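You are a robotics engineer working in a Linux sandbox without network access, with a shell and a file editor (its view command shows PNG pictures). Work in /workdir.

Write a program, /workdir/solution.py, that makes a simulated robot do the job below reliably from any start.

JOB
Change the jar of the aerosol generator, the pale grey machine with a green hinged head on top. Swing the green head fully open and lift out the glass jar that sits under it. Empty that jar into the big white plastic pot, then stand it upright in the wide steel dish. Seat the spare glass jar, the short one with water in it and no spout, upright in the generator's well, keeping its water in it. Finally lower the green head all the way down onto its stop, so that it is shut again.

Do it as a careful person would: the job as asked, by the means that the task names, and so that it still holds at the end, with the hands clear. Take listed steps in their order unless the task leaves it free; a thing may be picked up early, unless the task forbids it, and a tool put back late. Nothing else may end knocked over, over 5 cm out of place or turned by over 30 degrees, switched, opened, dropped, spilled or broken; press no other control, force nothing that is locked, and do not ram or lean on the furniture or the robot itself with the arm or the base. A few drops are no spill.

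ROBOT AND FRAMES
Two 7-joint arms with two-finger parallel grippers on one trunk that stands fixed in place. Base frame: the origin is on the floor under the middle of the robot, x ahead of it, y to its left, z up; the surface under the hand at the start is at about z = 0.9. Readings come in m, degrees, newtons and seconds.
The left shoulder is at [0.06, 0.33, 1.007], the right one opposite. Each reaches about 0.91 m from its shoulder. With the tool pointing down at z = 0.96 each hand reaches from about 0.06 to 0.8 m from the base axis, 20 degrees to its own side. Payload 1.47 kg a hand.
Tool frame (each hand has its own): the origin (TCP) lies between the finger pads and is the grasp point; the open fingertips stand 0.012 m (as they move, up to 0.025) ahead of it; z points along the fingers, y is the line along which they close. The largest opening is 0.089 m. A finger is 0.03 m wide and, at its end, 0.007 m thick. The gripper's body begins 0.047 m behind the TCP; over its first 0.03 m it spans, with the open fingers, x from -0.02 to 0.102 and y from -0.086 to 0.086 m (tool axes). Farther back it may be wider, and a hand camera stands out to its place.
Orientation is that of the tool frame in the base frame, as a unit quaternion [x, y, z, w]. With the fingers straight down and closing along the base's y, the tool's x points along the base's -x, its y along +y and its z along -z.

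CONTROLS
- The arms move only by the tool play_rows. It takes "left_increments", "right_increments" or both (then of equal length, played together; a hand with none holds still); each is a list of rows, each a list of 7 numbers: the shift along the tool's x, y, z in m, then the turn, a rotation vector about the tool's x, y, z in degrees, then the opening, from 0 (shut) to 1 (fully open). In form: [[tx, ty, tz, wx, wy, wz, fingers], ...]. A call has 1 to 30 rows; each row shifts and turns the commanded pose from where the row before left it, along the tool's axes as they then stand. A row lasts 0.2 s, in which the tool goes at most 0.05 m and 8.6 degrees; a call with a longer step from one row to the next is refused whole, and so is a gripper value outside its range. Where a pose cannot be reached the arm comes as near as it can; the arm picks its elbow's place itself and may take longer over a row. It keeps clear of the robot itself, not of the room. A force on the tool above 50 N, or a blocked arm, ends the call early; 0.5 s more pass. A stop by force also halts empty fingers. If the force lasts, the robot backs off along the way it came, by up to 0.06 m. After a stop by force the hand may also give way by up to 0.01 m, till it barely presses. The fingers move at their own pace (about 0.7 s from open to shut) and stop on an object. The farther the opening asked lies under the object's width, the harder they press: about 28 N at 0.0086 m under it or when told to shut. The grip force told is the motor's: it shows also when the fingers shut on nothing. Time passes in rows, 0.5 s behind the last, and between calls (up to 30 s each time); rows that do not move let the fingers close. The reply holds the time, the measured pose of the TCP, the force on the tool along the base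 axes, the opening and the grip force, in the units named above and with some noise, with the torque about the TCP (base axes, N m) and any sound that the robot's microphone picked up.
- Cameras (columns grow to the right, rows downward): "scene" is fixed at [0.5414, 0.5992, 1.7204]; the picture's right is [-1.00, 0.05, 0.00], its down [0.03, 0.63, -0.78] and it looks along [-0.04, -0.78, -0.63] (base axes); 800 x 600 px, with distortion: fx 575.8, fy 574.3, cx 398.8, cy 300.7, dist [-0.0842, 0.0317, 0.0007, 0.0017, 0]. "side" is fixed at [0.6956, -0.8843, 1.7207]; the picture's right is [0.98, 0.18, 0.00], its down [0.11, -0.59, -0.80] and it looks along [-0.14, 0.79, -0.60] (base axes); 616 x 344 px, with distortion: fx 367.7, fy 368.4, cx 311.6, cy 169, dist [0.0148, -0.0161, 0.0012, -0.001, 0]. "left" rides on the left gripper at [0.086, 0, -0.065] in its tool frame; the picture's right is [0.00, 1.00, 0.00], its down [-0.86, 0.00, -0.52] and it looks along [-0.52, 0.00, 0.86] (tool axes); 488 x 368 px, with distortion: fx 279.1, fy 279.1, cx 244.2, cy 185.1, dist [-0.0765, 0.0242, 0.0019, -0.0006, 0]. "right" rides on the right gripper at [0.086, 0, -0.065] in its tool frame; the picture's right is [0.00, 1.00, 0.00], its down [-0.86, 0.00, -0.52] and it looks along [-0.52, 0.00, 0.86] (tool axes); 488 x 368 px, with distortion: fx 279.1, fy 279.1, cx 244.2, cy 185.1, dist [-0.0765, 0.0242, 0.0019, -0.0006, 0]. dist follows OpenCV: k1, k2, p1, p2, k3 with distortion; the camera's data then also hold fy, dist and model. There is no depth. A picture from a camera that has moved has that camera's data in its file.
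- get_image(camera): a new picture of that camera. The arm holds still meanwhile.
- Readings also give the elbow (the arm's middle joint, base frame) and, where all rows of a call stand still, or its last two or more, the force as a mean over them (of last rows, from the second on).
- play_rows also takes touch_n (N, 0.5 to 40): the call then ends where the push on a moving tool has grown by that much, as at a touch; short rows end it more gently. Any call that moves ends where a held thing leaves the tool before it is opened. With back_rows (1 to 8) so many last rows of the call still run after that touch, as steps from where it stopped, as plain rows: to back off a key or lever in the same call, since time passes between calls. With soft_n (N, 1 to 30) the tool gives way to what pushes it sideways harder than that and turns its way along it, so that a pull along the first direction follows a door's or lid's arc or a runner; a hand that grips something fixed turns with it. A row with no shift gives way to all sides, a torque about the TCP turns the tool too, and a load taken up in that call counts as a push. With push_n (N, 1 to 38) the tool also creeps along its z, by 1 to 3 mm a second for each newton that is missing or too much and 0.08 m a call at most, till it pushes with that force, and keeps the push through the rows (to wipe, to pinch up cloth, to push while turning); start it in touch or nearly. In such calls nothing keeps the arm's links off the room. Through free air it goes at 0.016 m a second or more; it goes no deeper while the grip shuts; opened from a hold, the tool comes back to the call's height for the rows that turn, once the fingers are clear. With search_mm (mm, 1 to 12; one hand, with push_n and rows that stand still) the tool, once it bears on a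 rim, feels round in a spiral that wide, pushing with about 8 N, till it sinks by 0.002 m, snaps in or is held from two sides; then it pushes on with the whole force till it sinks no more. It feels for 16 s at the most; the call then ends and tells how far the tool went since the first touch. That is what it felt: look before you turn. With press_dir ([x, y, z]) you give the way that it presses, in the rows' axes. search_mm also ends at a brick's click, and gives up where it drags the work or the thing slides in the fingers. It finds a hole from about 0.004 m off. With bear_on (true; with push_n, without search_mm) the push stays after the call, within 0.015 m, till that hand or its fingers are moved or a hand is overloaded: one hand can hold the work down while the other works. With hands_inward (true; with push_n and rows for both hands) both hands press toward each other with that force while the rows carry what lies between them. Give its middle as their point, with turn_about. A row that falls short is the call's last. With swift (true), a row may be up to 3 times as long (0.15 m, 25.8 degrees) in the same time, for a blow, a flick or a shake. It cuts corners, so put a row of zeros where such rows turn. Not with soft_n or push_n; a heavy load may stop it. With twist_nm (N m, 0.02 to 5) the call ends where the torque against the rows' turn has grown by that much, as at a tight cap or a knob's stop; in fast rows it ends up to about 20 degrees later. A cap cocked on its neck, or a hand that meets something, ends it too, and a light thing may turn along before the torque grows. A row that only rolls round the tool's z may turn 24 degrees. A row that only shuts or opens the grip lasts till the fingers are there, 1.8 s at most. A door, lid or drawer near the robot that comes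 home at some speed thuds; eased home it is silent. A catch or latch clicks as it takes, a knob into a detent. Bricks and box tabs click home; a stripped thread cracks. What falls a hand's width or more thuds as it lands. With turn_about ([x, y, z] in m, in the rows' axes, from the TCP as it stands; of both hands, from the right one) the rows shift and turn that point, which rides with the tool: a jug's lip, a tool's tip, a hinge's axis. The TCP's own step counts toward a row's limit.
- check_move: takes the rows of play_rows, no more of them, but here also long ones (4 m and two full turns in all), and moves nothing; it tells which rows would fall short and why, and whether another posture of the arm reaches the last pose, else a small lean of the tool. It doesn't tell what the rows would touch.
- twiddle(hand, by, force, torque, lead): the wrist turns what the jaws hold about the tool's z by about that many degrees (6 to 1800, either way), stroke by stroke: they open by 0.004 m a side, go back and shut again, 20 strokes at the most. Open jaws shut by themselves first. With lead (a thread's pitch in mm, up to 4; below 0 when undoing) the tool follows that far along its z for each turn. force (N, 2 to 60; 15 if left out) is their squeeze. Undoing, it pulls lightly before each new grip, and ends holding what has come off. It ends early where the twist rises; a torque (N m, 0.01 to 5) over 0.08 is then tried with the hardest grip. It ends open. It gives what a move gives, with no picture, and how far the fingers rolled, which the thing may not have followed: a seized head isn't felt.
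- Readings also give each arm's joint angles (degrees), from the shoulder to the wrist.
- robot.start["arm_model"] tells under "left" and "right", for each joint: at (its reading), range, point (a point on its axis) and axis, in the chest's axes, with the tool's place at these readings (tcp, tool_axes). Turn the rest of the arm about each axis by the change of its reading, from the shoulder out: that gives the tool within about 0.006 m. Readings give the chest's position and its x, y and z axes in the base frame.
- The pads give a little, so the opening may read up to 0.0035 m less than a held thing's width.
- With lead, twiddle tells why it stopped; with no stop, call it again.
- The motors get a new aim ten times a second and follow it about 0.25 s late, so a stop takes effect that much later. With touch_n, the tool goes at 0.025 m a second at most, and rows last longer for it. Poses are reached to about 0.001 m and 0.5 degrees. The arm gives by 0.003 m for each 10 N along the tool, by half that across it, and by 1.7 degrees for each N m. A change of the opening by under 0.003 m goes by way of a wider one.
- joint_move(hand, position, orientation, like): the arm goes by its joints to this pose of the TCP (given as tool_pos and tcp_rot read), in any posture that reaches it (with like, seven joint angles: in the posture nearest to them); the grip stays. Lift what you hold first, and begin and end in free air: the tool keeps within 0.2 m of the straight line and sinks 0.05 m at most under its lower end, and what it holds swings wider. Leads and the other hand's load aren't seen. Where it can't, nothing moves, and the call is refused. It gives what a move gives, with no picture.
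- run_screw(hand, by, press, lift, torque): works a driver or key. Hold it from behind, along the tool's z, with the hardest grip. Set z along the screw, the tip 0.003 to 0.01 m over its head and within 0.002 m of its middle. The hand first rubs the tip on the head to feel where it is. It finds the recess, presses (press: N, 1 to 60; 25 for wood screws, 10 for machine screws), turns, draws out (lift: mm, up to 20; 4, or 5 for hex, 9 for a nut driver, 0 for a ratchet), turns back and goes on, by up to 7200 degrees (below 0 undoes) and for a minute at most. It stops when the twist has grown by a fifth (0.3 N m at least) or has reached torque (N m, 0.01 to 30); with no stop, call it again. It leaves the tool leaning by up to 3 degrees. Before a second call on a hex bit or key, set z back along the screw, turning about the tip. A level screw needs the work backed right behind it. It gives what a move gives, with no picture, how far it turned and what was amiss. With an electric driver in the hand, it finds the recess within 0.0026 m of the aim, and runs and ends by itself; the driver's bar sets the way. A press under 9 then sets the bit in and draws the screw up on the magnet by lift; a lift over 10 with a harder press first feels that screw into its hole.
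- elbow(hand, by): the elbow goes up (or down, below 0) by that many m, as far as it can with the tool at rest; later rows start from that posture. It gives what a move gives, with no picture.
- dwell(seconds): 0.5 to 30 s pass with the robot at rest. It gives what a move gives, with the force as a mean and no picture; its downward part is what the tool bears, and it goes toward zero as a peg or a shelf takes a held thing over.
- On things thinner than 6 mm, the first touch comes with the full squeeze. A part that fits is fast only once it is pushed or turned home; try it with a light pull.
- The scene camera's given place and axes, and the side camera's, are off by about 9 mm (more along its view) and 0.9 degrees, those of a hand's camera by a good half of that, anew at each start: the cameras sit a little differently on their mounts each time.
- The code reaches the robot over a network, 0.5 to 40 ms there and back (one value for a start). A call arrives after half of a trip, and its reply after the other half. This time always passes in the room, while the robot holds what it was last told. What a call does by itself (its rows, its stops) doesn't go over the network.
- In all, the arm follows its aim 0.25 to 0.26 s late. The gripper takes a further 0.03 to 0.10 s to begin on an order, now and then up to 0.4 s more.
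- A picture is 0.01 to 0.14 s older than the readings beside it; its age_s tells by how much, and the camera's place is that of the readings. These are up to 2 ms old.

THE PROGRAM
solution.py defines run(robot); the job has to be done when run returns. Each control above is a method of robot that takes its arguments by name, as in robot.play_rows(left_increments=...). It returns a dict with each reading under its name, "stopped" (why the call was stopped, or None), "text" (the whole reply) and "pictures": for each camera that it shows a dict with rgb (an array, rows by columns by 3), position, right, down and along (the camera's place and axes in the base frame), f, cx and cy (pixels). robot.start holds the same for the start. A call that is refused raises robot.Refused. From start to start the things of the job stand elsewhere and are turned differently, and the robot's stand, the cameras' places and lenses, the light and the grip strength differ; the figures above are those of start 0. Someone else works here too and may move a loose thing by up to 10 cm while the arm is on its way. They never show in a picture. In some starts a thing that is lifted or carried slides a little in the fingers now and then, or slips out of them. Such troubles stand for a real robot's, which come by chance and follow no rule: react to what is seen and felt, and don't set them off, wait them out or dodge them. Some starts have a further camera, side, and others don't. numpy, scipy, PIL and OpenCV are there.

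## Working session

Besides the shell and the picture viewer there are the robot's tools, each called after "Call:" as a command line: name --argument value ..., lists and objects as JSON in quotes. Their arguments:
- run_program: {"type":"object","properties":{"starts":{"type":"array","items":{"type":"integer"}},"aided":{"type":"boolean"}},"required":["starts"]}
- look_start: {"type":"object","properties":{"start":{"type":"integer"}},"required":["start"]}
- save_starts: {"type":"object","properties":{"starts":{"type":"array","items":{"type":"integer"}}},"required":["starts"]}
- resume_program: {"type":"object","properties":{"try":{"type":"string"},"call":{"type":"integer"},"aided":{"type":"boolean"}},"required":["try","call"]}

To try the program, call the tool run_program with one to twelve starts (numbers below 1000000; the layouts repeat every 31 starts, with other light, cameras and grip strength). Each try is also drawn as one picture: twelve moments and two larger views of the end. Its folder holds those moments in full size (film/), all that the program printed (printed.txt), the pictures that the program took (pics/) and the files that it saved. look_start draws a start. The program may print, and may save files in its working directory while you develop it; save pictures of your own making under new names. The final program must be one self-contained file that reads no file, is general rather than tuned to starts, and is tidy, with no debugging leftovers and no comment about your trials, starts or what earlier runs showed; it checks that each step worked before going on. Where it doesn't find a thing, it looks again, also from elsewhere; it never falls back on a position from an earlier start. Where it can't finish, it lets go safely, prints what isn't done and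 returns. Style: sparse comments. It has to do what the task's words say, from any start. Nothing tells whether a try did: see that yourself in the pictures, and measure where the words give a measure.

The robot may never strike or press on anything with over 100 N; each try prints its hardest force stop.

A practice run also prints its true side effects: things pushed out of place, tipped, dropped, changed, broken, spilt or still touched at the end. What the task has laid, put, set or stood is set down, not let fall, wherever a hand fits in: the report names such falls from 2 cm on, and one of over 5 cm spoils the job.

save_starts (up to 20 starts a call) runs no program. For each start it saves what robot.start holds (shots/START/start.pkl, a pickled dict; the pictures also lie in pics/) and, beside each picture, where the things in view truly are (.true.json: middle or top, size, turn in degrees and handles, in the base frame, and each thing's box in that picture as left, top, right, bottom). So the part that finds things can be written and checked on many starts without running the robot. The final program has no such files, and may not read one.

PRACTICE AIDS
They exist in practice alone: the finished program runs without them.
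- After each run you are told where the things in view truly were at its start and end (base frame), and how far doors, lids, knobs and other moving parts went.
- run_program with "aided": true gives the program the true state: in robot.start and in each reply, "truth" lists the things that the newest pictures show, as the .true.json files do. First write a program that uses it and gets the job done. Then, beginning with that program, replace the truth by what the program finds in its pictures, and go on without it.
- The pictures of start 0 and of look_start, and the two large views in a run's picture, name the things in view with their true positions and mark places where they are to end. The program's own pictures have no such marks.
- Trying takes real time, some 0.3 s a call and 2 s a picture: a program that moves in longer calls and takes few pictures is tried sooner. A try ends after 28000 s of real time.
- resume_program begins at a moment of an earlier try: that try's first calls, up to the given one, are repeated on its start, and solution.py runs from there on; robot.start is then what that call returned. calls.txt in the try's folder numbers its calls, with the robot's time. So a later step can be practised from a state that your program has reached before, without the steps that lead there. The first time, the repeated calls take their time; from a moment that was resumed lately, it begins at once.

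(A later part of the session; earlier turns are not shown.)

Call:
run_program --starts '[231,232,233,234,235,236,237,239]' --aided true

```text
start 231: the program ran to its end; ended at 2049 s after 1064 calls; force stops 0; side effects: spilled 59 ml or g; something was spilt; picture: runs/036_start231/film.png
truly, at the start (base frame, m): generator head middle [0.724, -0.14, 1.091], turned to -0.0 degrees (shut 0.0, open 100.0); generator jar middle [0.705, -0.14, 1.039], turned -90.0 degrees; waste water pot middle [0.237, -0.42, 0.965], turned -147.0 degrees; steel parts dish middle [0.33, -0.073, 0.921], turned -12.0 degrees; spare jar middle [0.242, 0.076, 0.939], turned 59.0 degrees; well of the generator top [0.705, -0.14, 1.0], turned -90.0 degrees; cleaner spray trigger middle [0.713, 0.23, 1.125], turned to -0.0 degrees (shut 0.0, open 20.0); salt pot middle [0.52, 0.26, 0.93], turned -90.0 degrees; weighing dish middle [0.48, 0.365, 0.912], turned -90.0 degrees; beaker middle [0.5, 0.15, 0.947], turned -90.0 degrees; lab balance tare button middle [0.661, 0.38, 0.961], slid to -0.0 (shut 0.0, open 0.002); lab balance side door middle [0.78, 0.339, 1.092], slid to 0.0 (shut 0.0, open 0.108); stirring spoon middle [0.54, 0.51, 0.907], turned -83.0 degrees; flask of salt water middle [0.64, 0.14, 0.972], turned -90.0 degrees; cleaner spray middle [0.75, 0.23, 1.035], turned 0.0 degrees; balance pan middle [0.782, 0.44, 0.993], turned -90.0 degrees
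truly, at the end (base frame, m): generator head middle [0.807, -0.14, 1.159], turned to 100.0 degrees (shut 0.0, open 100.0); generator jar middle [0.331, -0.072, 0.953], turned -155.0 degrees; waste water pot middle [0.237, -0.42, 0.965], turned -146.0 degrees; steel parts dish middle [0.33, -0.073, 0.921], turned -12.0 degrees; spare jar middle [0.325, 0.127, 0.934], turned -103.0 degrees; well of the generator top [0.705, -0.14, 1.0], turned -90.0 degrees; lab oven door middle [0.526, 0.832, 1.255], turned to 0.0 degrees (shut 0.0, open 110.0)
truly, parts that move: generator head turns from 0 (shut) to 100 (open) degrees: -0 at the start, -0 to 100 on the way, 100 at the end; cleaner spray trigger turns from 0 (shut) to 20 (open) degrees: -0 at the start, -0 to -0 on the way, -0 at the end; lab balance tare button slides from 0 (shut) to 2 (open) mm: -0 at the start, -0 to -0 on the way, -0 at the end; lab balance side door slides from 0 (shut) to 108 (open) mm: 0 at the start, 0 to 0 on the way, 0 at the end; lab oven door turns from 0 (shut) to 110 (open) degrees: 0 at the start, 0 to 0 on the way, 0 at the end; lab oven heat dial turns from 0 (shut) to 270 (open) degrees: 0 at the start, 0 to 0 on the way, 0 at the end; generator switch turns from -12 (shut) to 12 (open) degrees: -12 at the start, -12 to -12 on the way, -12 at the end; fan speed dial turns from -120 (shut) to 120 (open) degrees: -120 at the start, -120 to -120 on the way, -120 at the end
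onward 97 2.7 [0.8, 0.2, 0.1, 0.0] pit30 pou-108 asi38 dow-76
onward 114 2.6 [0.7, 0.2, 0.4, 0.0] pit29 dow-77
 * 149 handle.lift.move t 299.9 l [0.2421, 0.0759, 1.12] op 0.055 stopped in row 11 (left hand): the held thing left the tool; the commanded  []
  survey 204 spare jar {'old': [-1.1, -2.4, 0.0]} tilt 90 0
  survey 232 None {'spa': [2.7, -3.7, 18.3]} tilt 90 21
  find 238 spare jar False [2.7, -3.7, 18.3]
  survey 293 None {'old': [-1.0, -2.5, 0.0], 'spa': [2.5, -4.5, 18.3]} tilt 90 21
  find 299 spare jar False [2.5, -4.5, 18.3]
  survey 354 None {'old': [-0.9, -2.4, 0.0], 'spa': [1.8, -4.3, 18.3]} tilt 90 21
  find 360 spare jar False [1.8, -4.3, 18.3]
  survey 415 None {'old': [-1.4, -3.8, 0.0], 'spa': [3.6, -3.1, 18.3]} tilt 90 21
  find 421 spare jar False [3.6, -3.1, 18.3]
  survey 476 None {'old': [-0.9, -2.5, 0.0], 'spa': [3.0, -4.3, 18.3]} tilt 90 21
Held up: the spare jar couldn't be gripped.
  survey 526 None {'old': [-0.9, -2.1, 0.0], 'spa': [2.7, -4.3, 18.3]} tilt 90 21
  find 532 spare jar False [2.7, -4.3, 18.3]
  survey 587 None {'old': [-0.9, -2.3, 0.0], 'spa': [2.6, -3.7, 18.3]} tilt 90 21
  find 593 spare jar False [2.6, -3.7, 18.3]
  survey 648 None {'old': [-0.8, -2.4, 0.0], 'spa': [2.6, -3.7, 18.3]} tilt 90 21
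  find 654 spare jar False [2.6, -3.7, 18.3]
  survey 709 None {'old': [-0.8, -2.3, 0.0], 'spa': [2.9, -3.3, 18.3]} tilt 90 21
  find 715 spare jar False [2.9, -3.3, 18.3]
  survey 770 None {'old': [-0.7, -3.3, 0.0], 'spa': [1.9, -5.1, 18.3]} tilt 90 21
Held up: the spare jar couldn't be gripped.
  survey 820 None {'spa': [2.9, -3.5, 18.3]} tilt 90 21
  find 826 spare jar False [2.9, -3.5, 18.3]
  survey 881 None {'old': [-1.6, -3.5, 0.0], 'spa': [3.7, -3.4, 18.3]} tilt 90 21
  find 887 spare jar False [3.7, -3.4, 18.3]
  survey 942 None {'spa': [2.6, -3.6, 18.3]} tilt 90 21
  find 948 spare jar False [2.6, -3.6, 18.3]
  survey 1003 None {'old': [-0.8, -2.4, 0.0], 'spa': [2.9, -4.5, 18.3]} tilt 90 21
  find 1009 spare jar False [2.9, -4.5, 18.3]
  survey 1064 None {'old': [-0.9, -2.8, 0.0], 'spa': [3.1, -3.9, 18.3]} tilt 90 21
Held up: the spare jar couldn't be gripped.
Not done: seat the spare jar; shut the head.
cpu 413 pics 204

start 232: the program ran to its end; ended at 367 s after 188 calls; force stops 0; side effects: none; picture: runs/036_start232/film.png
truly, at the start (base frame, m): generator head middle [0.724, 0.16, 1.091], turned to -0.0 degrees (shut 0.0, open 100.0); generator jar middle [0.705, 0.16, 1.039], turned -90.0 degrees; waste water pot middle [0.332, -0.142, 0.965], turned 101.0 degrees; steel parts dish middle [0.246, 0.108, 0.921], turned 164.0 degrees; spare jar middle [0.273, 0.496, 0.939], turned -145.0 degrees; well of the generator top [0.705, 0.16, 1.0], turned -90.0 degrees; absolute filter middle [0.495, -0.31, 0.95], turned -86.0 degrees; coarse filter middle [0.515, -0.405, 0.95], turned -99.0 degrees; clogged filter middle [0.52, -0.22, 0.95], turned -77.0 degrees; memory card middle [0.48, -0.13, 0.902], turned -78.0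 degrees; fan speed dial middle [0.648, -0.212, 0.962], turned to -120.0 degrees (shut -120.0, open 120.0)
truly, at the end (base frame, m): generator head middle [0.724, 0.16, 1.091], turned to -0.0 degrees (shut 0.0, open 100.0); generator jar middle [0.248, 0.108, 0.953], turned 112.0 degrees; waste water pot middle [0.332, -0.142, 0.965], turned 101.0 degrees; steel parts dish middle [0.246, 0.108, 0.921], turned 164.0 degrees; spare jar middle [0.704, 0.16, 1.039], turned -116.0 degrees; well of the generator top [0.705, 0.16, 1.0], turned -90.0 degrees
truly, parts that move: generator head turns from 0 (shut) to 100 (open) degrees: -0 at the start, -0 to 100 on the way, -0 at the end; fan speed dial turns from -120 (shut) to 120 (open) degrees: -120 at the start, -120 to -120 on the way, -120 at the end; cleaner spray trigger turns from 0 (shut) to 20 (open) degrees: -0 at the start, -0 to -0 on the way, -0 at the end; generator switch turns from -12 (shut) to 12 (open) degrees: -12 at the start, -12 to -12 on the way, -12 at the end; fan switch turns from -12 (shut) to 12 (open) degrees: -12 at the start, -12 to -12 on the way, -12 at the end; lab balance tare button slides from 0 (shut) to 2 (open) mm: -0 at the start, -0 to -0 on the way, -0 at the end
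 * 172 swing_head.move t 338.9 l [0.6189, 0.1599, 1.102] op 0.0359  ['heard: thud']
cpu 76 pics 46

start 233: the program ran to its end; ended at 358 s after 188 calls; force stops 0; side effects: none; picture: runs/036_start233/film.png
truly, at the start (base frame, m): generator head middle [0.774, 0.11, 1.091], turned to -0.0 degrees (shut 0.0, open 100.0); generator jar middle [0.755, 0.11, 1.039], turned -90.0 degrees; waste water pot middle [0.276, -0.061, 0.965], turned -96.0 degrees; steel parts dish middle [0.303, 0.18, 0.921], turned 1.0 degrees; spare jar middle [0.29, 0.441, 0.939], turned 28.0 degrees; well of the generator top [0.755, 0.11, 1.0], turned -90.0 degrees; absolute filter middle [0.545, -0.36, 0.95], turned -86.0 degrees; clogged filter middle [0.57, -0.27, 0.95], turned -77.0 degrees; coarse filter middle [0.565, -0.455, 0.95], turned -99.0 degrees; memory card middle [0.53, -0.18, 0.902], turned -78.0 degrees
truly, at the end (base frame, m): generator head middle [0.774, 0.11, 1.091], turned to -0.0 degrees (shut 0.0, open 100.0); generator jar middle [0.303, 0.179, 0.953], turned 140.0 degrees; waste water pot middle [0.276, -0.061, 0.965], turned -96.0 degrees; steel parts dish middle [0.303, 0.18, 0.921], turned 1.0 degrees; spare jar middle [0.755, 0.111, 1.039], turned 62.0 degrees; well of the generator top [0.755, 0.11, 1.0], turned -90.0 degrees
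truly, parts that move: generator head turns from 0 (shut) to 100 (open) degrees: -0 at the start, -0 to 100 on the way, -0 at the end; cleaner spray trigger turns from 0 (shut) to 20 (open) degrees: -0 at the start, -0 to -0 on the way, -0 at the end; lab balance side door slides from 0 (shut) to 108 (open) mm: 0 at the start, 0 to 0 on the way, 0 at the end; generator switch turns from -12 (shut) to 12 (open) degrees: -12 at the start, -12 to -12 on the way, -12 at the end; fan speed dial turns from -120 (shut) to 120 (open) degrees: -120 at the start, -120 to -120 on the way, -120 at the end; fan switch turns from -12 (shut) to 12 (open) degrees: -12 at the start, -12 to -12 on the way, -12 at the end
 * 172 swing_head.move t 332.3 l [0.6697, 0.1101, 1.1046] op 0.0362  ['heard: thud']
cpu 76 pics 46

start 234: the program ran to its end; ended at 370 s after 192 calls; force stops 0; side effects: none; picture: runs/036_start234/film.png
truly, at the start (base frame, m): generator head middle [0.724, 0.16, 1.091], turned to -0.0 degrees (shut 0.0, open 100.0); generator jar middle [0.705, 0.16, 1.039], turned -90.0 degrees; waste water pot middle [0.353, -0.146, 0.965], turned -50.0 degrees; steel parts dish middle [0.315, 0.094, 0.921], turned 28.0 degrees; spare jar middle [0.47, 0.334, 0.939], turned 69.0 degrees; well of the generator top [0.705, 0.16, 1.0], turned -90.0 degrees; absolute filter middle [0.495, -0.31, 0.95], turned -86.0 degrees; coarse filter middle [0.515, -0.405, 0.95], turned -99.0 degrees; clogged filter middle [0.52, -0.22, 0.95], turned -77.0 degrees; memory card middle [0.48, -0.13, 0.902], turned -78.0 degrees; fan speed dial middle [0.648, -0.212, 0.962], turned to -120.0 degrees (shut -120.0, open 120.0)
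truly, at the end (base frame, m): generator head middle [0.724, 0.16, 1.091], turned to -0.0 degrees (shut 0.0, open 100.0); generator jar middle [0.315, 0.093, 0.953], turned 121.0 degrees; waste water pot middle [0.353, -0.146, 0.965], turned -50.0 degrees; steel parts dish middle [0.315, 0.094, 0.921], turned 28.0 degrees; spare jar middle [0.706, 0.159, 1.039], turned 34.0 degrees; well of the generator top [0.705, 0.16, 1.0], turned -90.0 degrees
truly, parts that move: generator head turns from 0 (shut) to 100 (open) degrees: -0 at the start, -0 to 100 on the way, -0 at the end; fan speed dial turns from -120 (shut) to 120 (open) degrees: -120 at the start, -120 to -120 on the way, -120 at the end; cleaner spray trigger turns from 0 (shut) to 20 (open) degrees: -0 at the start, -0 to -0 on the way, -0 at the end; generator switch turns from -12 (shut) to 12 (open) degrees: -12 at the start, -12 to -12 on the way, -12 at the end; fan switch turns from -12 (shut) to 12 (open) degrees: -12 at the start, -12 to -12 on the way, -12 at the end; lab balance side door slides from 0 (shut) to 108 (open) mm: 0 at the start, 0 to 0 on the way, 0 at the end; lab balance tare button slides from 0 (shut) to 2 (open) mm: -0 at the start, -0 to -0 on the way, -0 at the end; second drawer slides from 0 (shut) to 475 (open) mm: 0 at the start, 0 to 0 on the way, 0 at the end
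cpu 77 pics 46

start 235: the program ran to its end; ended at 360 s after 188 calls; force stops 0; side effects: none; picture: runs/036_start235/film.png
truly, at the start (base frame, m): generator head middle [0.774, 0.06, 1.091], turned to -0.0 degrees (shut 0.0, open 100.0); generator jar middle [0.755, 0.06, 1.039], turned -90.0 degrees; waste water pot middle [0.386, -0.393, 0.965], turned -15.0 degrees; steel parts dish middle [0.378, -0.132, 0.921], turned 121.0 degrees; spare jar middle [0.302, 0.25, 0.939], turned 23.0 degrees; well of the generator top [0.755, 0.06, 1.0], turned -90.0 degrees; absolute filter middle [0.545, -0.41, 0.95], turned -86.0 degrees; clogged filter middle [0.57, -0.32, 0.95], turned -77.0 degrees; memory card middle [0.53, -0.23, 0.902], turned -78.0 degrees; coarse filter middle [0.565, -0.505, 0.95], turned -99.0 degrees
truly, at the end (base frame, m): generator head middle [0.774, 0.06, 1.091], turned to -0.0 degrees (shut 0.0, open 100.0); generator jar middle [0.377, -0.133, 0.953], turned 146.0 degrees; waste water pot middle [0.386, -0.393, 0.965], turned -15.0 degrees; steel parts dish middle [0.378, -0.132, 0.921], turned 121.0 degrees; spare jar middle [0.756, 0.061, 1.039], turned 97.0 degrees; well of the generator top [0.755, 0.06, 1.0], turned -90.0 degrees
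truly, parts that move: generator head turns from 0 (shut) to 100 (open) degrees: -0 at the start, -0 to 100 on the way, -0 at the end; cleaner spray trigger turns from 0 (shut) to 20 (open) degrees: -0 at the start, -0 to -0 on the way, -0 at the end; generator switch turns from -12 (shut) to 12 (open) degrees: -12 at the start, -12 to -12 on the way, -12 at the end; fan speed dial turns from -120 (shut) to 120 (open) degrees: -120 at the start, -120 to -120 on the way, -120 at the end; fan switch turns from -12 (shut) to 12 (open) degrees: -12 at the start, -12 to -12 on the way, -12 at the end; lab balance side door slides from 0 (shut) to 108 (open) mm: 0 at the start, 0 to 0 on the way, 0 at the end
cpu 76 pics 46

start 236: the program ran to its end; ended at 369 s after 192 calls; force stops 0; side effects: none; picture: runs/036_start236/film.png
truly, at the start (base frame, m): generator head middle [0.724, -0.14, 1.091], turned to -0.0 degrees (shut 0.0, open 100.0); generator jar middle [0.705, -0.14, 1.039], turned -90.0 degrees; waste water pot middle [0.286, -0.578, 0.965], turned -106.0 degrees; steel parts dish middle [0.248, -0.005, 0.921], turned -91.0 degrees; spare jar middle [0.304, -0.178, 0.939], turned -142.0 degrees; well of the generator top [0.705, -0.14, 1.0], turned -90.0 degrees; cleaner spray trigger middle [0.713, 0.23, 1.125], turned to -0.0 degrees (shut 0.0, open 20.0); salt pot middle [0.52, 0.26, 0.93], turned -90.0 degrees; weighing dish middle [0.48, 0.365, 0.912], turned -90.0 degrees; beaker middle [0.5, 0.15, 0.947], turned -90.0 degrees; lab balance tare button middle [0.662, 0.38, 0.961], slid to -0.0 (shut 0.0, open 0.002); lab balance side door middle [0.78, 0.338, 1.092], slid to 0.0 (shut 0.0, open 0.108); stirring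 spoon middle [0.54, 0.51, 0.907], turned -83.0 degrees; flask of salt water middle [0.64, 0.14, 0.972], turned -90.0 degrees; cleaner spray middle [0.75, 0.23, 1.035], turned 0.0 degrees; balance pan middle [0.782, 0.44, 0.993], turned -90.0 degrees
truly, at the end (base frame, m): generator head middle [0.724, -0.14, 1.091], turned to -0.0 degrees (shut 0.0, open 100.0); generator jar middle [0.25, -0.004, 0.953], turned -43.0 degrees; waste water pot middle [0.286, -0.578, 0.965], turned -106.0 degrees; steel parts dish middle [0.248, -0.005, 0.921], turned -91.0 degrees; spare jar middle [0.705, -0.143, 1.039], turned 148.0 degrees; well of the generator top [0.705, -0.14, 1.0], turned -90.0 degrees; lab oven door middle [0.527, 0.831, 1.255], turned to 0.0 degrees (shut 0.0, open 110.0)
truly, parts that move: generator head turns from 0 (shut) to 100 (open) degrees: -0 at the start, -0 to 100 on the way, -0 at the end; cleaner spray trigger turns from 0 (shut) to 20 (open) degrees: -0 at the start, -0 to -0 on the way, -0 at the end; lab balance tare button slides from 0 (shut) to 2 (open) mm: -0 at the start, -0 to -0 on the way, -0 at the end; lab balance side door slides from 0 (shut) to 108 (open) mm: 0 at the start, 0 to 0 on the way, 0 at the end; lab oven heat dial turns from 0 (shut) to 270 (open) degrees: 0 at the start, 0 to 0 on the way, 0 at the end; lab oven door turns from 0 (shut) to 110 (open) degrees: 0 at the start, 0 to 0 on the way, 0 at the end; generator switch turns from -12 (shut) to 12 (open) degrees: -12 at the start, -12 to -12 on the way, -12 at the end; fan speed dial turns from -120 (shut) to 120 (open) degrees: -120 at the start, -120 to -120 on the way, -120 at the end
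  UNWIND 184 1.1 [0.0, 0.0, 0.5, 0.0] 
cpu 79 pics 46

start 237: the program ran to its end; ended at 365 s after 188 calls; force stops 0; side effects: none; picture: runs/036_start237/film.png
truly, at the start (base frame, m): generator head middle [0.724, -0.14, 1.091], turned to -0.0 degrees (shut 0.0, open 100.0); generator jar middle [0.705, -0.14, 1.039], turned -90.0 degrees; waste water pot middle [0.237, -0.58, 0.965], turned 21.0 degrees; steel parts dish middle [0.271, -0.153, 0.921], turned -109.0 degrees; spare jar middle [0.265, 0.168, 0.939], turned -61.0 degrees; well of the generator top [0.705, -0.14, 1.0], turned -90.0 degrees; cleaner spray trigger middle [0.713, 0.23, 1.125], turned to -0.0 degrees (shut 0.0, open 20.0); salt pot middle [0.52, 0.26, 0.93], turned -90.0 degrees; weighing dish middle [0.48, 0.365, 0.912], turned -90.0 degrees; beaker middle [0.5, 0.15, 0.947], turned -90.0 degrees; lab balance tare button middle [0.662, 0.38, 0.961], slid to -0.0 (shut 0.0, open 0.002); lab balance side door middle [0.78, 0.338, 1.092], slid to 0.0 (shut 0.0, open 0.108); stirring spoon middle [0.54, 0.51, 0.907], turned -83.0 degrees; flask of salt water middle [0.64, 0.14, 0.972], turned -90.0 degrees; cleaner spray middle [0.75, 0.23, 1.035], turned 0.0 degrees; balance pan middle [0.782, 0.44, 0.993], turned -90.0 degrees
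truly, at the end (base frame, m): generator head middle [0.724, -0.14, 1.091], turned to -0.0 degrees (shut 0.0, open 100.0); generator jar middle [0.271, -0.153, 0.953], turned -145.0 degrees; waste water pot middle [0.237, -0.58, 0.965], turned 21.0 degrees; steel parts dish middle [0.271, -0.153, 0.921], turned -109.0 degrees; spare jar middle [0.704, -0.14, 1.039], turned -139.0 degrees; well of the generator top [0.705, -0.14, 1.0], turned -90.0 degrees; lab oven door middle [0.527, 0.831, 1.255], turned to 0.0 degrees (shut 0.0, open 110.0)
truly, parts that move: generator head turns from 0 (shut) to 100 (open) degrees: -0 at the start, -0 to 100 on the way, -0 at the end; cleaner spray trigger turns from 0 (shut) to 20 (open) degrees: -0 at the start, -0 to -0 on the way, -0 at the end; lab balance tare button slides from 0 (shut) to 2 (open) mm: -0 at the start, -0 to -0 on the way, -0 at the end; lab balance side door slides from 0 (shut) to 108 (open) mm: 0 at the start, 0 to 0 on the way, 0 at the end; lab oven heat dial turns from 0 (shut) to 270 (open) degrees: 0 at the start, 0 to 0 on the way, 0 at the end; lab oven door turns from 0 (shut) to 110 (open) degrees: 0 at the start, 0 to 0 on the way, 0 at the end; generator switch turns from -12 (shut) to 12 (open) degrees: -12 at the start, -12 to -12 on the way, -12 at the end; fan speed dial turns from -120 (shut) to 120 (open) degrees: -120 at the start, -120 to -120 on the way, -120 at the end
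cpu 76 pics 46

start 239: the program ran to its end; ended at 341 s after 188 calls; force stops 0; side effects: none; picture: runs/036_start239/film.png
truly, at the start (base frame, m): generator head middle [0.724, -0.34, 1.091], turned to -0.0 degrees (shut 0.0, open 100.0); generator jar middle [0.705, -0.34, 1.039], turned -90.0 degrees; waste water pot middle [0.329, -0.556, 0.965], turned -162.0 degrees; steel parts dish middle [0.323, -0.278, 0.921], turned 117.0 degrees; spare jar middle [0.254, -0.056, 0.939], turned 53.0 degrees; well of the generator top [0.705, -0.34, 1.0], turned -90.0 degrees; lab oven heat dial middle [0.509, 0.475, 0.972], turned to 0.0 degrees (shut 0.0, open 270.0); lab oven door middle [0.526, 0.632, 1.255], turned to 0.0 degrees (shut 0.0, open 110.0); stirring spoon middle [0.54, 0.31, 0.907], turned -83.0 degrees; weighing dish middle [0.48, 0.165, 0.912], turned -90.0 degrees
truly, at the end (base frame, m): generator head middle [0.724, -0.34, 1.091], turned to -0.0 degrees (shut 0.0, open 100.0); generator jar middle [0.323, -0.277, 0.953], turned -141.0 degrees; waste water pot middle [0.329, -0.556, 0.965], turned -162.0 degrees; steel parts dish middle [0.323, -0.278, 0.921], turned 117.0 degrees; spare jar middle [0.703, -0.339, 1.039], turned -54.0 degrees; well of the generator top [0.705, -0.34, 1.0], turned -90.0 degrees; lab oven door middle [0.526, 0.632, 1.255], turned to 0.0 degrees (shut 0.0, open 110.0)
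truly, parts that move: generator head turns from 0 (shut) to 100 (open) degrees: -0 at the start, -0 to 100 on the way, -0 at the end; lab oven heat dial turns from 0 (shut) to 270 (open) degrees: 0 at the start, 0 to 0 on the way, 0 at the end; lab oven door turns from 0 (shut) to 110 (open) degrees: 0 at the start, 0 to 0 on the way, 0 at the end; cleaner spray trigger turns from 0 (shut) to 20 (open) degrees: -0 at the start, -0 to -0 on the way, -0 at the end; lab balance tare button slides from 0 (shut) to 2 (open) mm: -0 at the start, -0 to -0 on the way, -0 at the end; lab balance side door slides from 0 (shut) to 108 (open) mm: 0 at the start, 0 to 0 on the way, 0 at the end; fan speed dial turns from -120 (shut) to 120 (open) degrees: -120 at the start, -120 to -120 on the way, -120 at the end; generator switch turns from -12 (shut) to 12 (open) degrees: -12 at the start, -12 to -12 on the way, -12 at the end
  find 130 old jar True [0.9, -3.9, 0.0]
cpu 63 pics 46
```

```bash
cd /workdir && ls && wc -l src/*.py && cat bf.sh bt.sh
```

```text
ba.py
bf.sh
bt.sh
crop.py
dev_aim.py
dev_closer.py
dev_fail.py
dev_head.py
dev_job0.py
dev_moved.py
dev_noside.py
dev_truth.py
dev_wrap.py
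devlib.py
e1.py
e2.py
e3.py
e4.py
e5.py
e6.py
e7.py
emu.py
hz.py
kin.py
lg.py
lint.py
lv.py
m1.py
memmon.sh
mont.py
ov.py
ov2.py
ov3.py
pics
runs
shots
solution.py
src
src_bak_ctx5
src_bak_ctx6
start0
summ.py
t_1005.py
t_1005b.py
t_c.py
t_c2.py
t_cal.py
t_cmp.py
t_cr.py
t_d.py
t_dish.py
t_e.py
t_f.py
t_f2.py
t_f3.py
t_fix.py
t_g.py
t_h.py
t_h2.py
t_h3.py
t_j.py
t_j2.py
t_j3.py
t_lost.py
t_m.py
t_mem.py
t_mv.py
t_p.py
t_pk.py
t_pk2.py
t_pl.py
t_pl2.py
t_s.py
t_sm.py
t_sm2.py
t_sv.py
t_v.py
tile.py
tplan.py
uz.py
view
  421 src/a_core.py
  248 src/b1_view.py
  258 src/b2_fit.py
  145 src/b3_eyes.py
  123 src/c_hand.py
  152 src/d_plan.py
  395 src/e_job.py
 1742 total
cd /workdir; cat src/a_core.py src/b1_view.py src/b2_fit.py src/b3_eyes.py src/c_hand.py src/d_plan.py src/e_job.py > solution.py
cd /workdir; sh bf.sh; cat dev_wrap.py "$@" >> solution.py
```

```bash
cd /workdir && cat src/e_job.py
```

```text
# ---------------------------------------------------------------- the job

class Job:
    TRIES = 4
    # Where a hand looks from: place from the well (y to the hand's own side), height, azimuth, pitch.
    VIEWS = ((-0.5, 0.42, 1.28, -5, 40), (-0.3, 0.3, 1.28, -40, 55), (-0.46, 0.16, 1.28, 25, 48),
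             (-0.44, 0.05, 1.18, 5, 15))

    def __init__(self, robot):
        self.robot, self.reading = robot, robot.start
        self.rng = np.random.default_rng(0)
        self.room = Room()
        self.hands = [Hand(self, side) for side in SIDES]
        self.planner = Planner(self)
        self.jar, self.emptied = OLD, False

    def other(self, hand):
        return self.hands[1 - self.hands.index(hand)]

    def park(self, hand):
        for _ in range(self.TRIES):
            if hand.parked:
                return
            plan = self.planner.park(hand)
            hand.parked = plan["cost"] < Plans.TOO_COSTLY and hand.travel(plan)
            if not hand.parked:
                plan = self.planner.unwind(hand)
                if plan["worst"][:3].max() < 1:
                    hand.travel(plan)
        if not hand.parked:
            raise Failure(f"no free way for the {hand.side} arm")

    def park_both(self):
        for hand in sorted(self.hands, key=lambda h: -abs(h.aim[0][1])):
            self.park(hand)

    def reach(self, way):
        """Brings the better hand to where a step begins; gives it with its plan from there."""
        well = self.room.generator.well
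        hands = [hand for hand in self.hands if np.linalg.norm((well - hand.arm.shoulder)[:2]) < 0.86]
        if not hands:
            raise Failure("the generator is out of reach")
        for _ in range(self.TRIES):
            plans = {hand: way(hand) for hand in hands}
            hand = min(hands, key=lambda h: plans[h]["cost"] + 0.3 * h.parked)
            self.park(self.other(hand))
            if plans[hand]["cost"] >= Plans.TOO_COSTLY:
                self.park(hand)
            elif hand.travel(plans[hand]):
                plan = way(hand, plans[hand])
                if plan["cost"] < min(plans[hand]["cost"] + 2.0, Plans.TOO_COSTLY):
                    return hand, plan
        raise Failure("no free way for either arm")

    def look_from(self, hand, plan):
        return [self.eyes.take(hand.side)] if plan["cost"] < Plans.TOO_COSTLY and hand.travel(plan) else []

    def look_round(self):
        self.park_both()
        views, well = self.eyes.take_fixed(), self.room.generator.well
        for hand in self.hands:
            middle = hand.arm.shoulder[1]
            sign = np.sign(middle)
            for x, y, z, azimuth, pitch in self.VIEWS:
                place = vec(max(well[0] + x, 0.29), np.clip(well[1] + sign * y, middle - 0.38, middle + 0.38), z)
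                views += self.look_from(hand, self.planner.view(hand, place, sign * azimuth, pitch))
            self.park(hand)
        return views

    def look_closer(self, feet):
        views = []
        for hand in self.hands:
            for foot in feet:
                views += self.look_from(hand, self.planner.view_of(hand, foot))
            self.park(hand)
        return views

    def survey(self):
        eyes = self.eyes
        if not (self.room.generator or eyes.spot_generator(eyes.start_views)):
            self.park_both()
            if not eyes.spot_generator([eyes.take(camera) for camera in eyes.mounts]):
                raise Failure("the generator isn't in view")
        views, seen_closely = self.look_round(), []
        if not eyes.calibrated:
            calibrate(views + eyes.start_views, eyes.mounts)
            views += [view for view in eyes.start_views if view.hand]
            if not eyes.locate_generator(views):
                raise Failure("the generator doesn't show clearly")
        while missing := eyes.survey(views, seen_closely):
            if missing in seen_closely:
                raise Failure(f"the {missing} isn't standing anywhere in view")
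            seen_closely.append(missing)
            views += self.look_closer([foot for _, foot in eyes.on_table(missing, views)[:2]])

    def see_head(self, hand):
        for _ in range(2):
            if self.eyes.head(hand):
                return self.room.generator
            hand.must(hand.backed(0.04))
        raise Failure("the generator's head isn't in view")

    def swing_head(self, stop):
        for _ in range(self.TRIES):
            hand, _ = self.reach(lambda *how: self.planner.head(stop, *how))
            if abs(self.see_head(hand).angle - stop) > 5 and self.pinch(hand):
                gen = self.room.generator
                near, end = (HEAD_OPEN - 6.0, HEAD_OPEN - 1.5) if stop else (8.0, -1.0)
                if hand.move(gen.swing(gen.angle, near), step=0.015):
                    hand.move(gen.swing(near, end), step=0.001)
                hand.set_fingers(TAB_WIDTH + 0.014)
                hand.must(hand.backed(0.04))
                gen.angle = stop
            gen = self.room.generator
            pressed = abs(gen.angle - stop) <= 5 and self.press_home(hand, stop)
            hand.set_fingers(MAX_OPENING)
            hand.must(gen.view_pose(gen.angle))
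            if abs(self.see_head(hand).angle - stop) < 3 and pressed:
                self.room.generator.angle = stop
                return
        raise Failure("the head didn't reach its stop")

    def pinch(self, hand):
        gen = self.room.generator
        hand.must(gen.pinch_pose(gen.angle, 0.05))
        gen = self.see_head(hand)
        hand.set_fingers(TAB_WIDTH + 0.02)
        hand.must(gen.pinch_pose(gen.angle, 0.025))
        hand.move(gen.pinch_pose(gen.angle), step=0.004, touch=8)
        if np.linalg.norm(hand.pose[0] - gen.pinch_pose(gen.angle)[0]) < 0.005:
            hand.set_fingers(TAB_WIDTH - 0.005)
            if hand.opening > TAB_WIDTH - 0.003:
                return True
            hand.set_fingers(TAB_WIDTH + 0.02)
        hand.must(hand.backed(0.04))
        return False

    def press_home(self, hand, stop):
        gen = self.room.generator
        hand.set_fingers(0.0)
        if stop < HEAD_OPEN:
            hand.must(hand.shifted(UP * 0.03))
        hand.must(gen.press_pose(stop, 0.02))
        if hand.move(gen.press_pose(stop, 0.008), touch=5):
            hand.move(gen.press_pose(stop, -0.006), step=0.0007, touch=5)
        off = np.linalg.norm(hand.pose[0] - gen.press_pose(stop, 0.0)[0])
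        hand.must(gen.press_pose(stop, 0.025))
        return off < 0.005

    def take(self):
        for _ in range(self.TRIES):
            hand, plan = self.reach(lambda *how: self.planner.errand(self.jar, *how))
            if self.close_in(hand, plan):
                return hand
        raise Failure(f"the {self.jar} couldn't be gripped")

    def look_for_jar(self, hand):
        """Tells whether the jar shows from the empty hand; where it doesn't, all is surveyed anew."""
        if self.eyes.find(self.jar, hand):
            return True
        self.withdraw(hand)
        self.survey()
        return False

    def withdraw(self, hand):
        """Takes an open hand away from a jar that may be standing at its fingers."""
        gap = (self.room.feet[self.jar] + UP * GRIP_HEIGHT - hand.aim[0]) @ hand.aim[1][:, 2]
        if gap < 0.09:
            hand.must(hand.backed(min(0.1 - gap, 0.1)))
        hand.must(hand.shifted(UP * 0.06))

    def close_in(self, hand, plan):
        grasp, azimuth = Grasp(plan["pitch"]), plan["pick"]
        for _ in range(2 * self.TRIES):
            if not self.look_for_jar(hand):
                return False
            foot = self.room.feet[self.jar]
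            p, rot = grasp.pose(foot, azimuth)
            off = rot.T @ (p - hand.aim[0])
            if np.hypot(off[0], off[1]) > 0.007:
                if off[2] < 0.09:
                    hand.must(hand.backed(min(0.1 - off[2], 0.06)))
                if self.planner.errand(self.jar, hand, plan)["cost"] > min(plan["cost"] + 2.0, Plans.TOO_COSTLY):
                    hand.must(hand.shifted(UP * 0.08))
                    return False
                hand.must(grasp.pose(foot, azimuth, 0.1))
            elif off[2] > 0.07:
                hand.must(grasp.pose(foot, azimuth, 0.05))
            elif not hand.move((p, rot), touch=5):
                hand.must(hand.backed(0.06))
            else:
                hand.set_fingers(2 * JAR_R - 0.013)
                if abs(hand.opening - 2 * JAR_R) < 0.004:
                    hand.grasp = grasp
                    self.eyes.held(hand, standing=True)
                    return True
                hand.set_fingers(MAX_OPENING)
                hand.must(hand.backed(0.1))
        return False

    def lift(self, hand):
        """Lifts the jar clear; tells whether it is still held low enough to be carried."""
        foot = hand.foot
        for goal in (foot + UP * CLEAR, self.room.generator.door(hand.azimuth) if in_well(foot) else above(foot)):
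            hand.must(hand.carrying(goal), step=0.015)
            self.eyes.held(hand)
            if hand.grasp.height > GRIP_HEIGHT + 0.016:
                return False
        return True

    def planned(self, hand, way, *arguments):
        for _ in range(self.TRIES):
            plan = way(self.planner.holding(hand), *arguments)
            if plan["cost"] < Plans.TOO_COSTLY:
                return plan
        raise Failure(f"no free way on with the {self.jar}")

    def still_there(self, name, hand, just_seen=False):
        """With `just_seen`, a thing that the held jar now hides counts as there unless it shows elsewhere."""
        before = self.room.feet[name]
        return (self.eyes.find(name, hand) or just_seen) and np.linalg.norm(self.room.feet[name] - before) < 0.025

    def empty(self, hand):
        feet = self.room.feet
        for attempt in range(self.TRIES):
            plan = self.planned(hand, self.planner.onward, OLD)
            azimuth, aside = plan["pour"], plan["aside"]
            hand.must(hand.carrying(above(feet[POT], azimuth, Planner.STAND_OFF + JAR_R), azimuth))
            hand.raise_elbow()
            if not self.still_there(POT, hand):
                continue
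            hand.must(hand.carrying(pour_foot(feet[POT], azimuth, aside)))
            poured = self.still_there(POT, hand, attempt > 0)
            if poured:
                self.pour(hand, feet[POT], azimuth, aside)
            hand.must(hand.carrying(above(hand.foot)))
            if poured and not self.eyes.shows_water(hand):
                self.emptied, hand.grasp.level = True, JAR_FLOOR
                return
        raise Failure("the old jar couldn't be emptied")

    def pour(self, hand, pot, azimuth, aside):
        def tipping(a, b):
            return lambda t: hand.grasp.pouring(pot, azimuth, aside, a + (b - a) * t)

        hand.must(tipping(0, 45))
        hand.must(tipping(45, Planner.POUR_TILT), degrees=2.5)
        hand.rest(3.0)
        hand.must(tipping(Planner.POUR_TILT, 0))

    def bring_near(self, hand, place):
        azimuth = self.planned(hand, self.planner.set_down, place, self.jar)["down"]
        hand.must(hand.carrying(above(place, azimuth, Planner.STAND_OFF), azimuth))
        hand.raise_elbow()

    def lower(self, hand, foot):
        """Lowers the jar till it stands; gives how far over the expected place that was."""
        hand.must(hand.carrying(foot + UP * 0.025))
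        if hand.move(hand.carrying(foot - UP * 0.015), step=0.003, touch=4):
            return -np.inf
        return hand.foot[2] - foot[2]

    def let_go(self, hand, height):
        self.room.feet[self.jar], hand.grasp = vec(*hand.foot[:2], height), None
        self.eyes.axes[self.jar] = np.eye(3)
        hand.set_fingers(MAX_OPENING)
        hand.must(hand.backed(0.1))

    def stand_in_dish(self, hand):
        feet = self.room.feet
        self.eyes.held(hand)
        for attempt in range(self.TRIES):
            self.bring_near(hand, feet[DISH] + UP * DISH_FLOOR)
            if not self.still_there(DISH, hand):
                continue
            hand.must(hand.carrying(above(feet[DISH])))
            hand.must(hand.carrying(feet[DISH] + UP * (DISH_H + 0.03)))
            over_dish = self.still_there(DISH, hand, attempt > 0)
            if over_dish and abs(self.lower(hand, feet[DISH] + UP * DISH_FLOOR)) < 0.012:
                return self.let_go(hand, TABLE + DISH_FLOOR)
            hand.must(hand.carrying(above(hand.foot)))
        raise Failure("the old jar found no stand in the dish")

    def bring_over_well(self, hand):
        azimuth = self.planned(hand, self.planner.seat, self.jar)["seat"]
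        hand.must(hand.carrying(self.room.generator.door(azimuth), azimuth))
        hand.raise_elbow()
        self.eyes.held(hand)
        hand.must(hand.carrying(self.eyes.well(hand) + UP * CLEAR))
        self.eyes.held(hand)

    def seat(self, hand):
        for _ in range(self.TRIES):
            if np.linalg.norm((hand.foot - self.room.generator.well)[:2]) > 0.01:
                self.bring_over_well(hand)
            well = self.room.generator.well
            height = self.lower(hand, well)
            if height > 0.006:
                hand.feel_down()
                height = hand.foot[2] - well[2]
            if abs(height) < 0.01:
                return self.let_go(hand, well[2])
            hand.must(hand.carrying(well + UP * CLEAR))
            hand.must(hand.carrying(self.room.generator.door(hand.azimuth)))
        raise Failure(f"the {self.jar} didn't go into the well")

    def put_back(self, hand):
        foot = self.room.feet[self.jar]
        if in_well(foot):
            return self.seat(hand)
        if np.linalg.norm((hand.foot - foot)[:2]) > 0.03:
            self.bring_near(hand, foot)
            hand.must(hand.carrying(above(foot)))
        self.lower(hand, foot)
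        self.let_go(hand, foot[2])

    def in_place(self):
        feet = self.room.feet
        if self.eyes.axes[self.jar][2, 2] < np.cos(np.radians(6)):
            return False
        if self.jar == SPARE:
            return np.linalg.norm(feet[SPARE] - self.room.generator.well) < 0.008
        return self.emptied and np.linalg.norm(feet[OLD] - feet[DISH] - UP * DISH_FLOOR) < 0.03

    def handle(self, jar):
        self.jar = jar
        for _ in range(self.TRIES):
            if self.in_place():
                return
            hand = self.take()
            try:
                if not self.lift(hand):
                    self.put_back(hand)
                elif jar == SPARE:
                    self.seat(hand)
                else:
                    if not self.emptied:
                        self.empty(hand)
                    self.stand_in_dish(hand)
            except Slipped:
                self.let_slip(hand)
                self.survey()
            else:
                if self.look_for_jar(hand):
                    self.withdraw(hand)
        if not self.in_place():
            raise Failure(f"the {jar} didn't get to its place")

    def let_slip(self, hand):
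        """Forgets where the jar was and draws the opened fingers away from where it may have landed."""
        self.room.feet.pop(self.jar)
        hand.grasp = None
        hand.set_fingers(MAX_OPENING)
        if hand.aim[0][2] < CARRY_Z + 0.025:
            hand.move(hand.backed(0.1))

    def stand_down(self):
        """Puts back what is held and takes the hands away, as far as that still goes."""
        for hand in self.hands:
            if hand.grasp:
                with suppress(Failure, Slipped, self.robot.Refused):
                    self.put_back(hand)
                    continue
                with suppress(Slipped, self.robot.Refused):
                    if hand.grasp:
                        hand.move(hand.shifted(UP * (TABLE - 0.01 - hand.foot[2])), step=0.004, touch=4)
                self.let_slip(hand)
            elif hand.fingers < 1:
                hand.set_fingers(MAX_OPENING)
                hand.move(hand.backed(0.06))
        with suppress(Failure, self.robot.Refused):
            self.park_both()


def run(robot):
    job = Job(robot)
    steps = [("open the head", lambda: job.swing_head(HEAD_OPEN)),
             ("empty the old jar and stand it in the dish", lambda: job.handle(OLD)),
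             ("seat the spare jar", lambda: job.handle(SPARE)),
             ("shut the head", lambda: job.swing_head(0.0))]
    for _ in range(3):
        try:
            job.survey()
            while steps:
                steps[0][1]()
                del steps[0]
        except (Failure, robot.Refused) as reason:
            print(f"Held up: {reason}.")
        job.stand_down()
        if not steps:
            return
    print(f"Not done: {'; '.join(name for name, _ in steps)}.")
```

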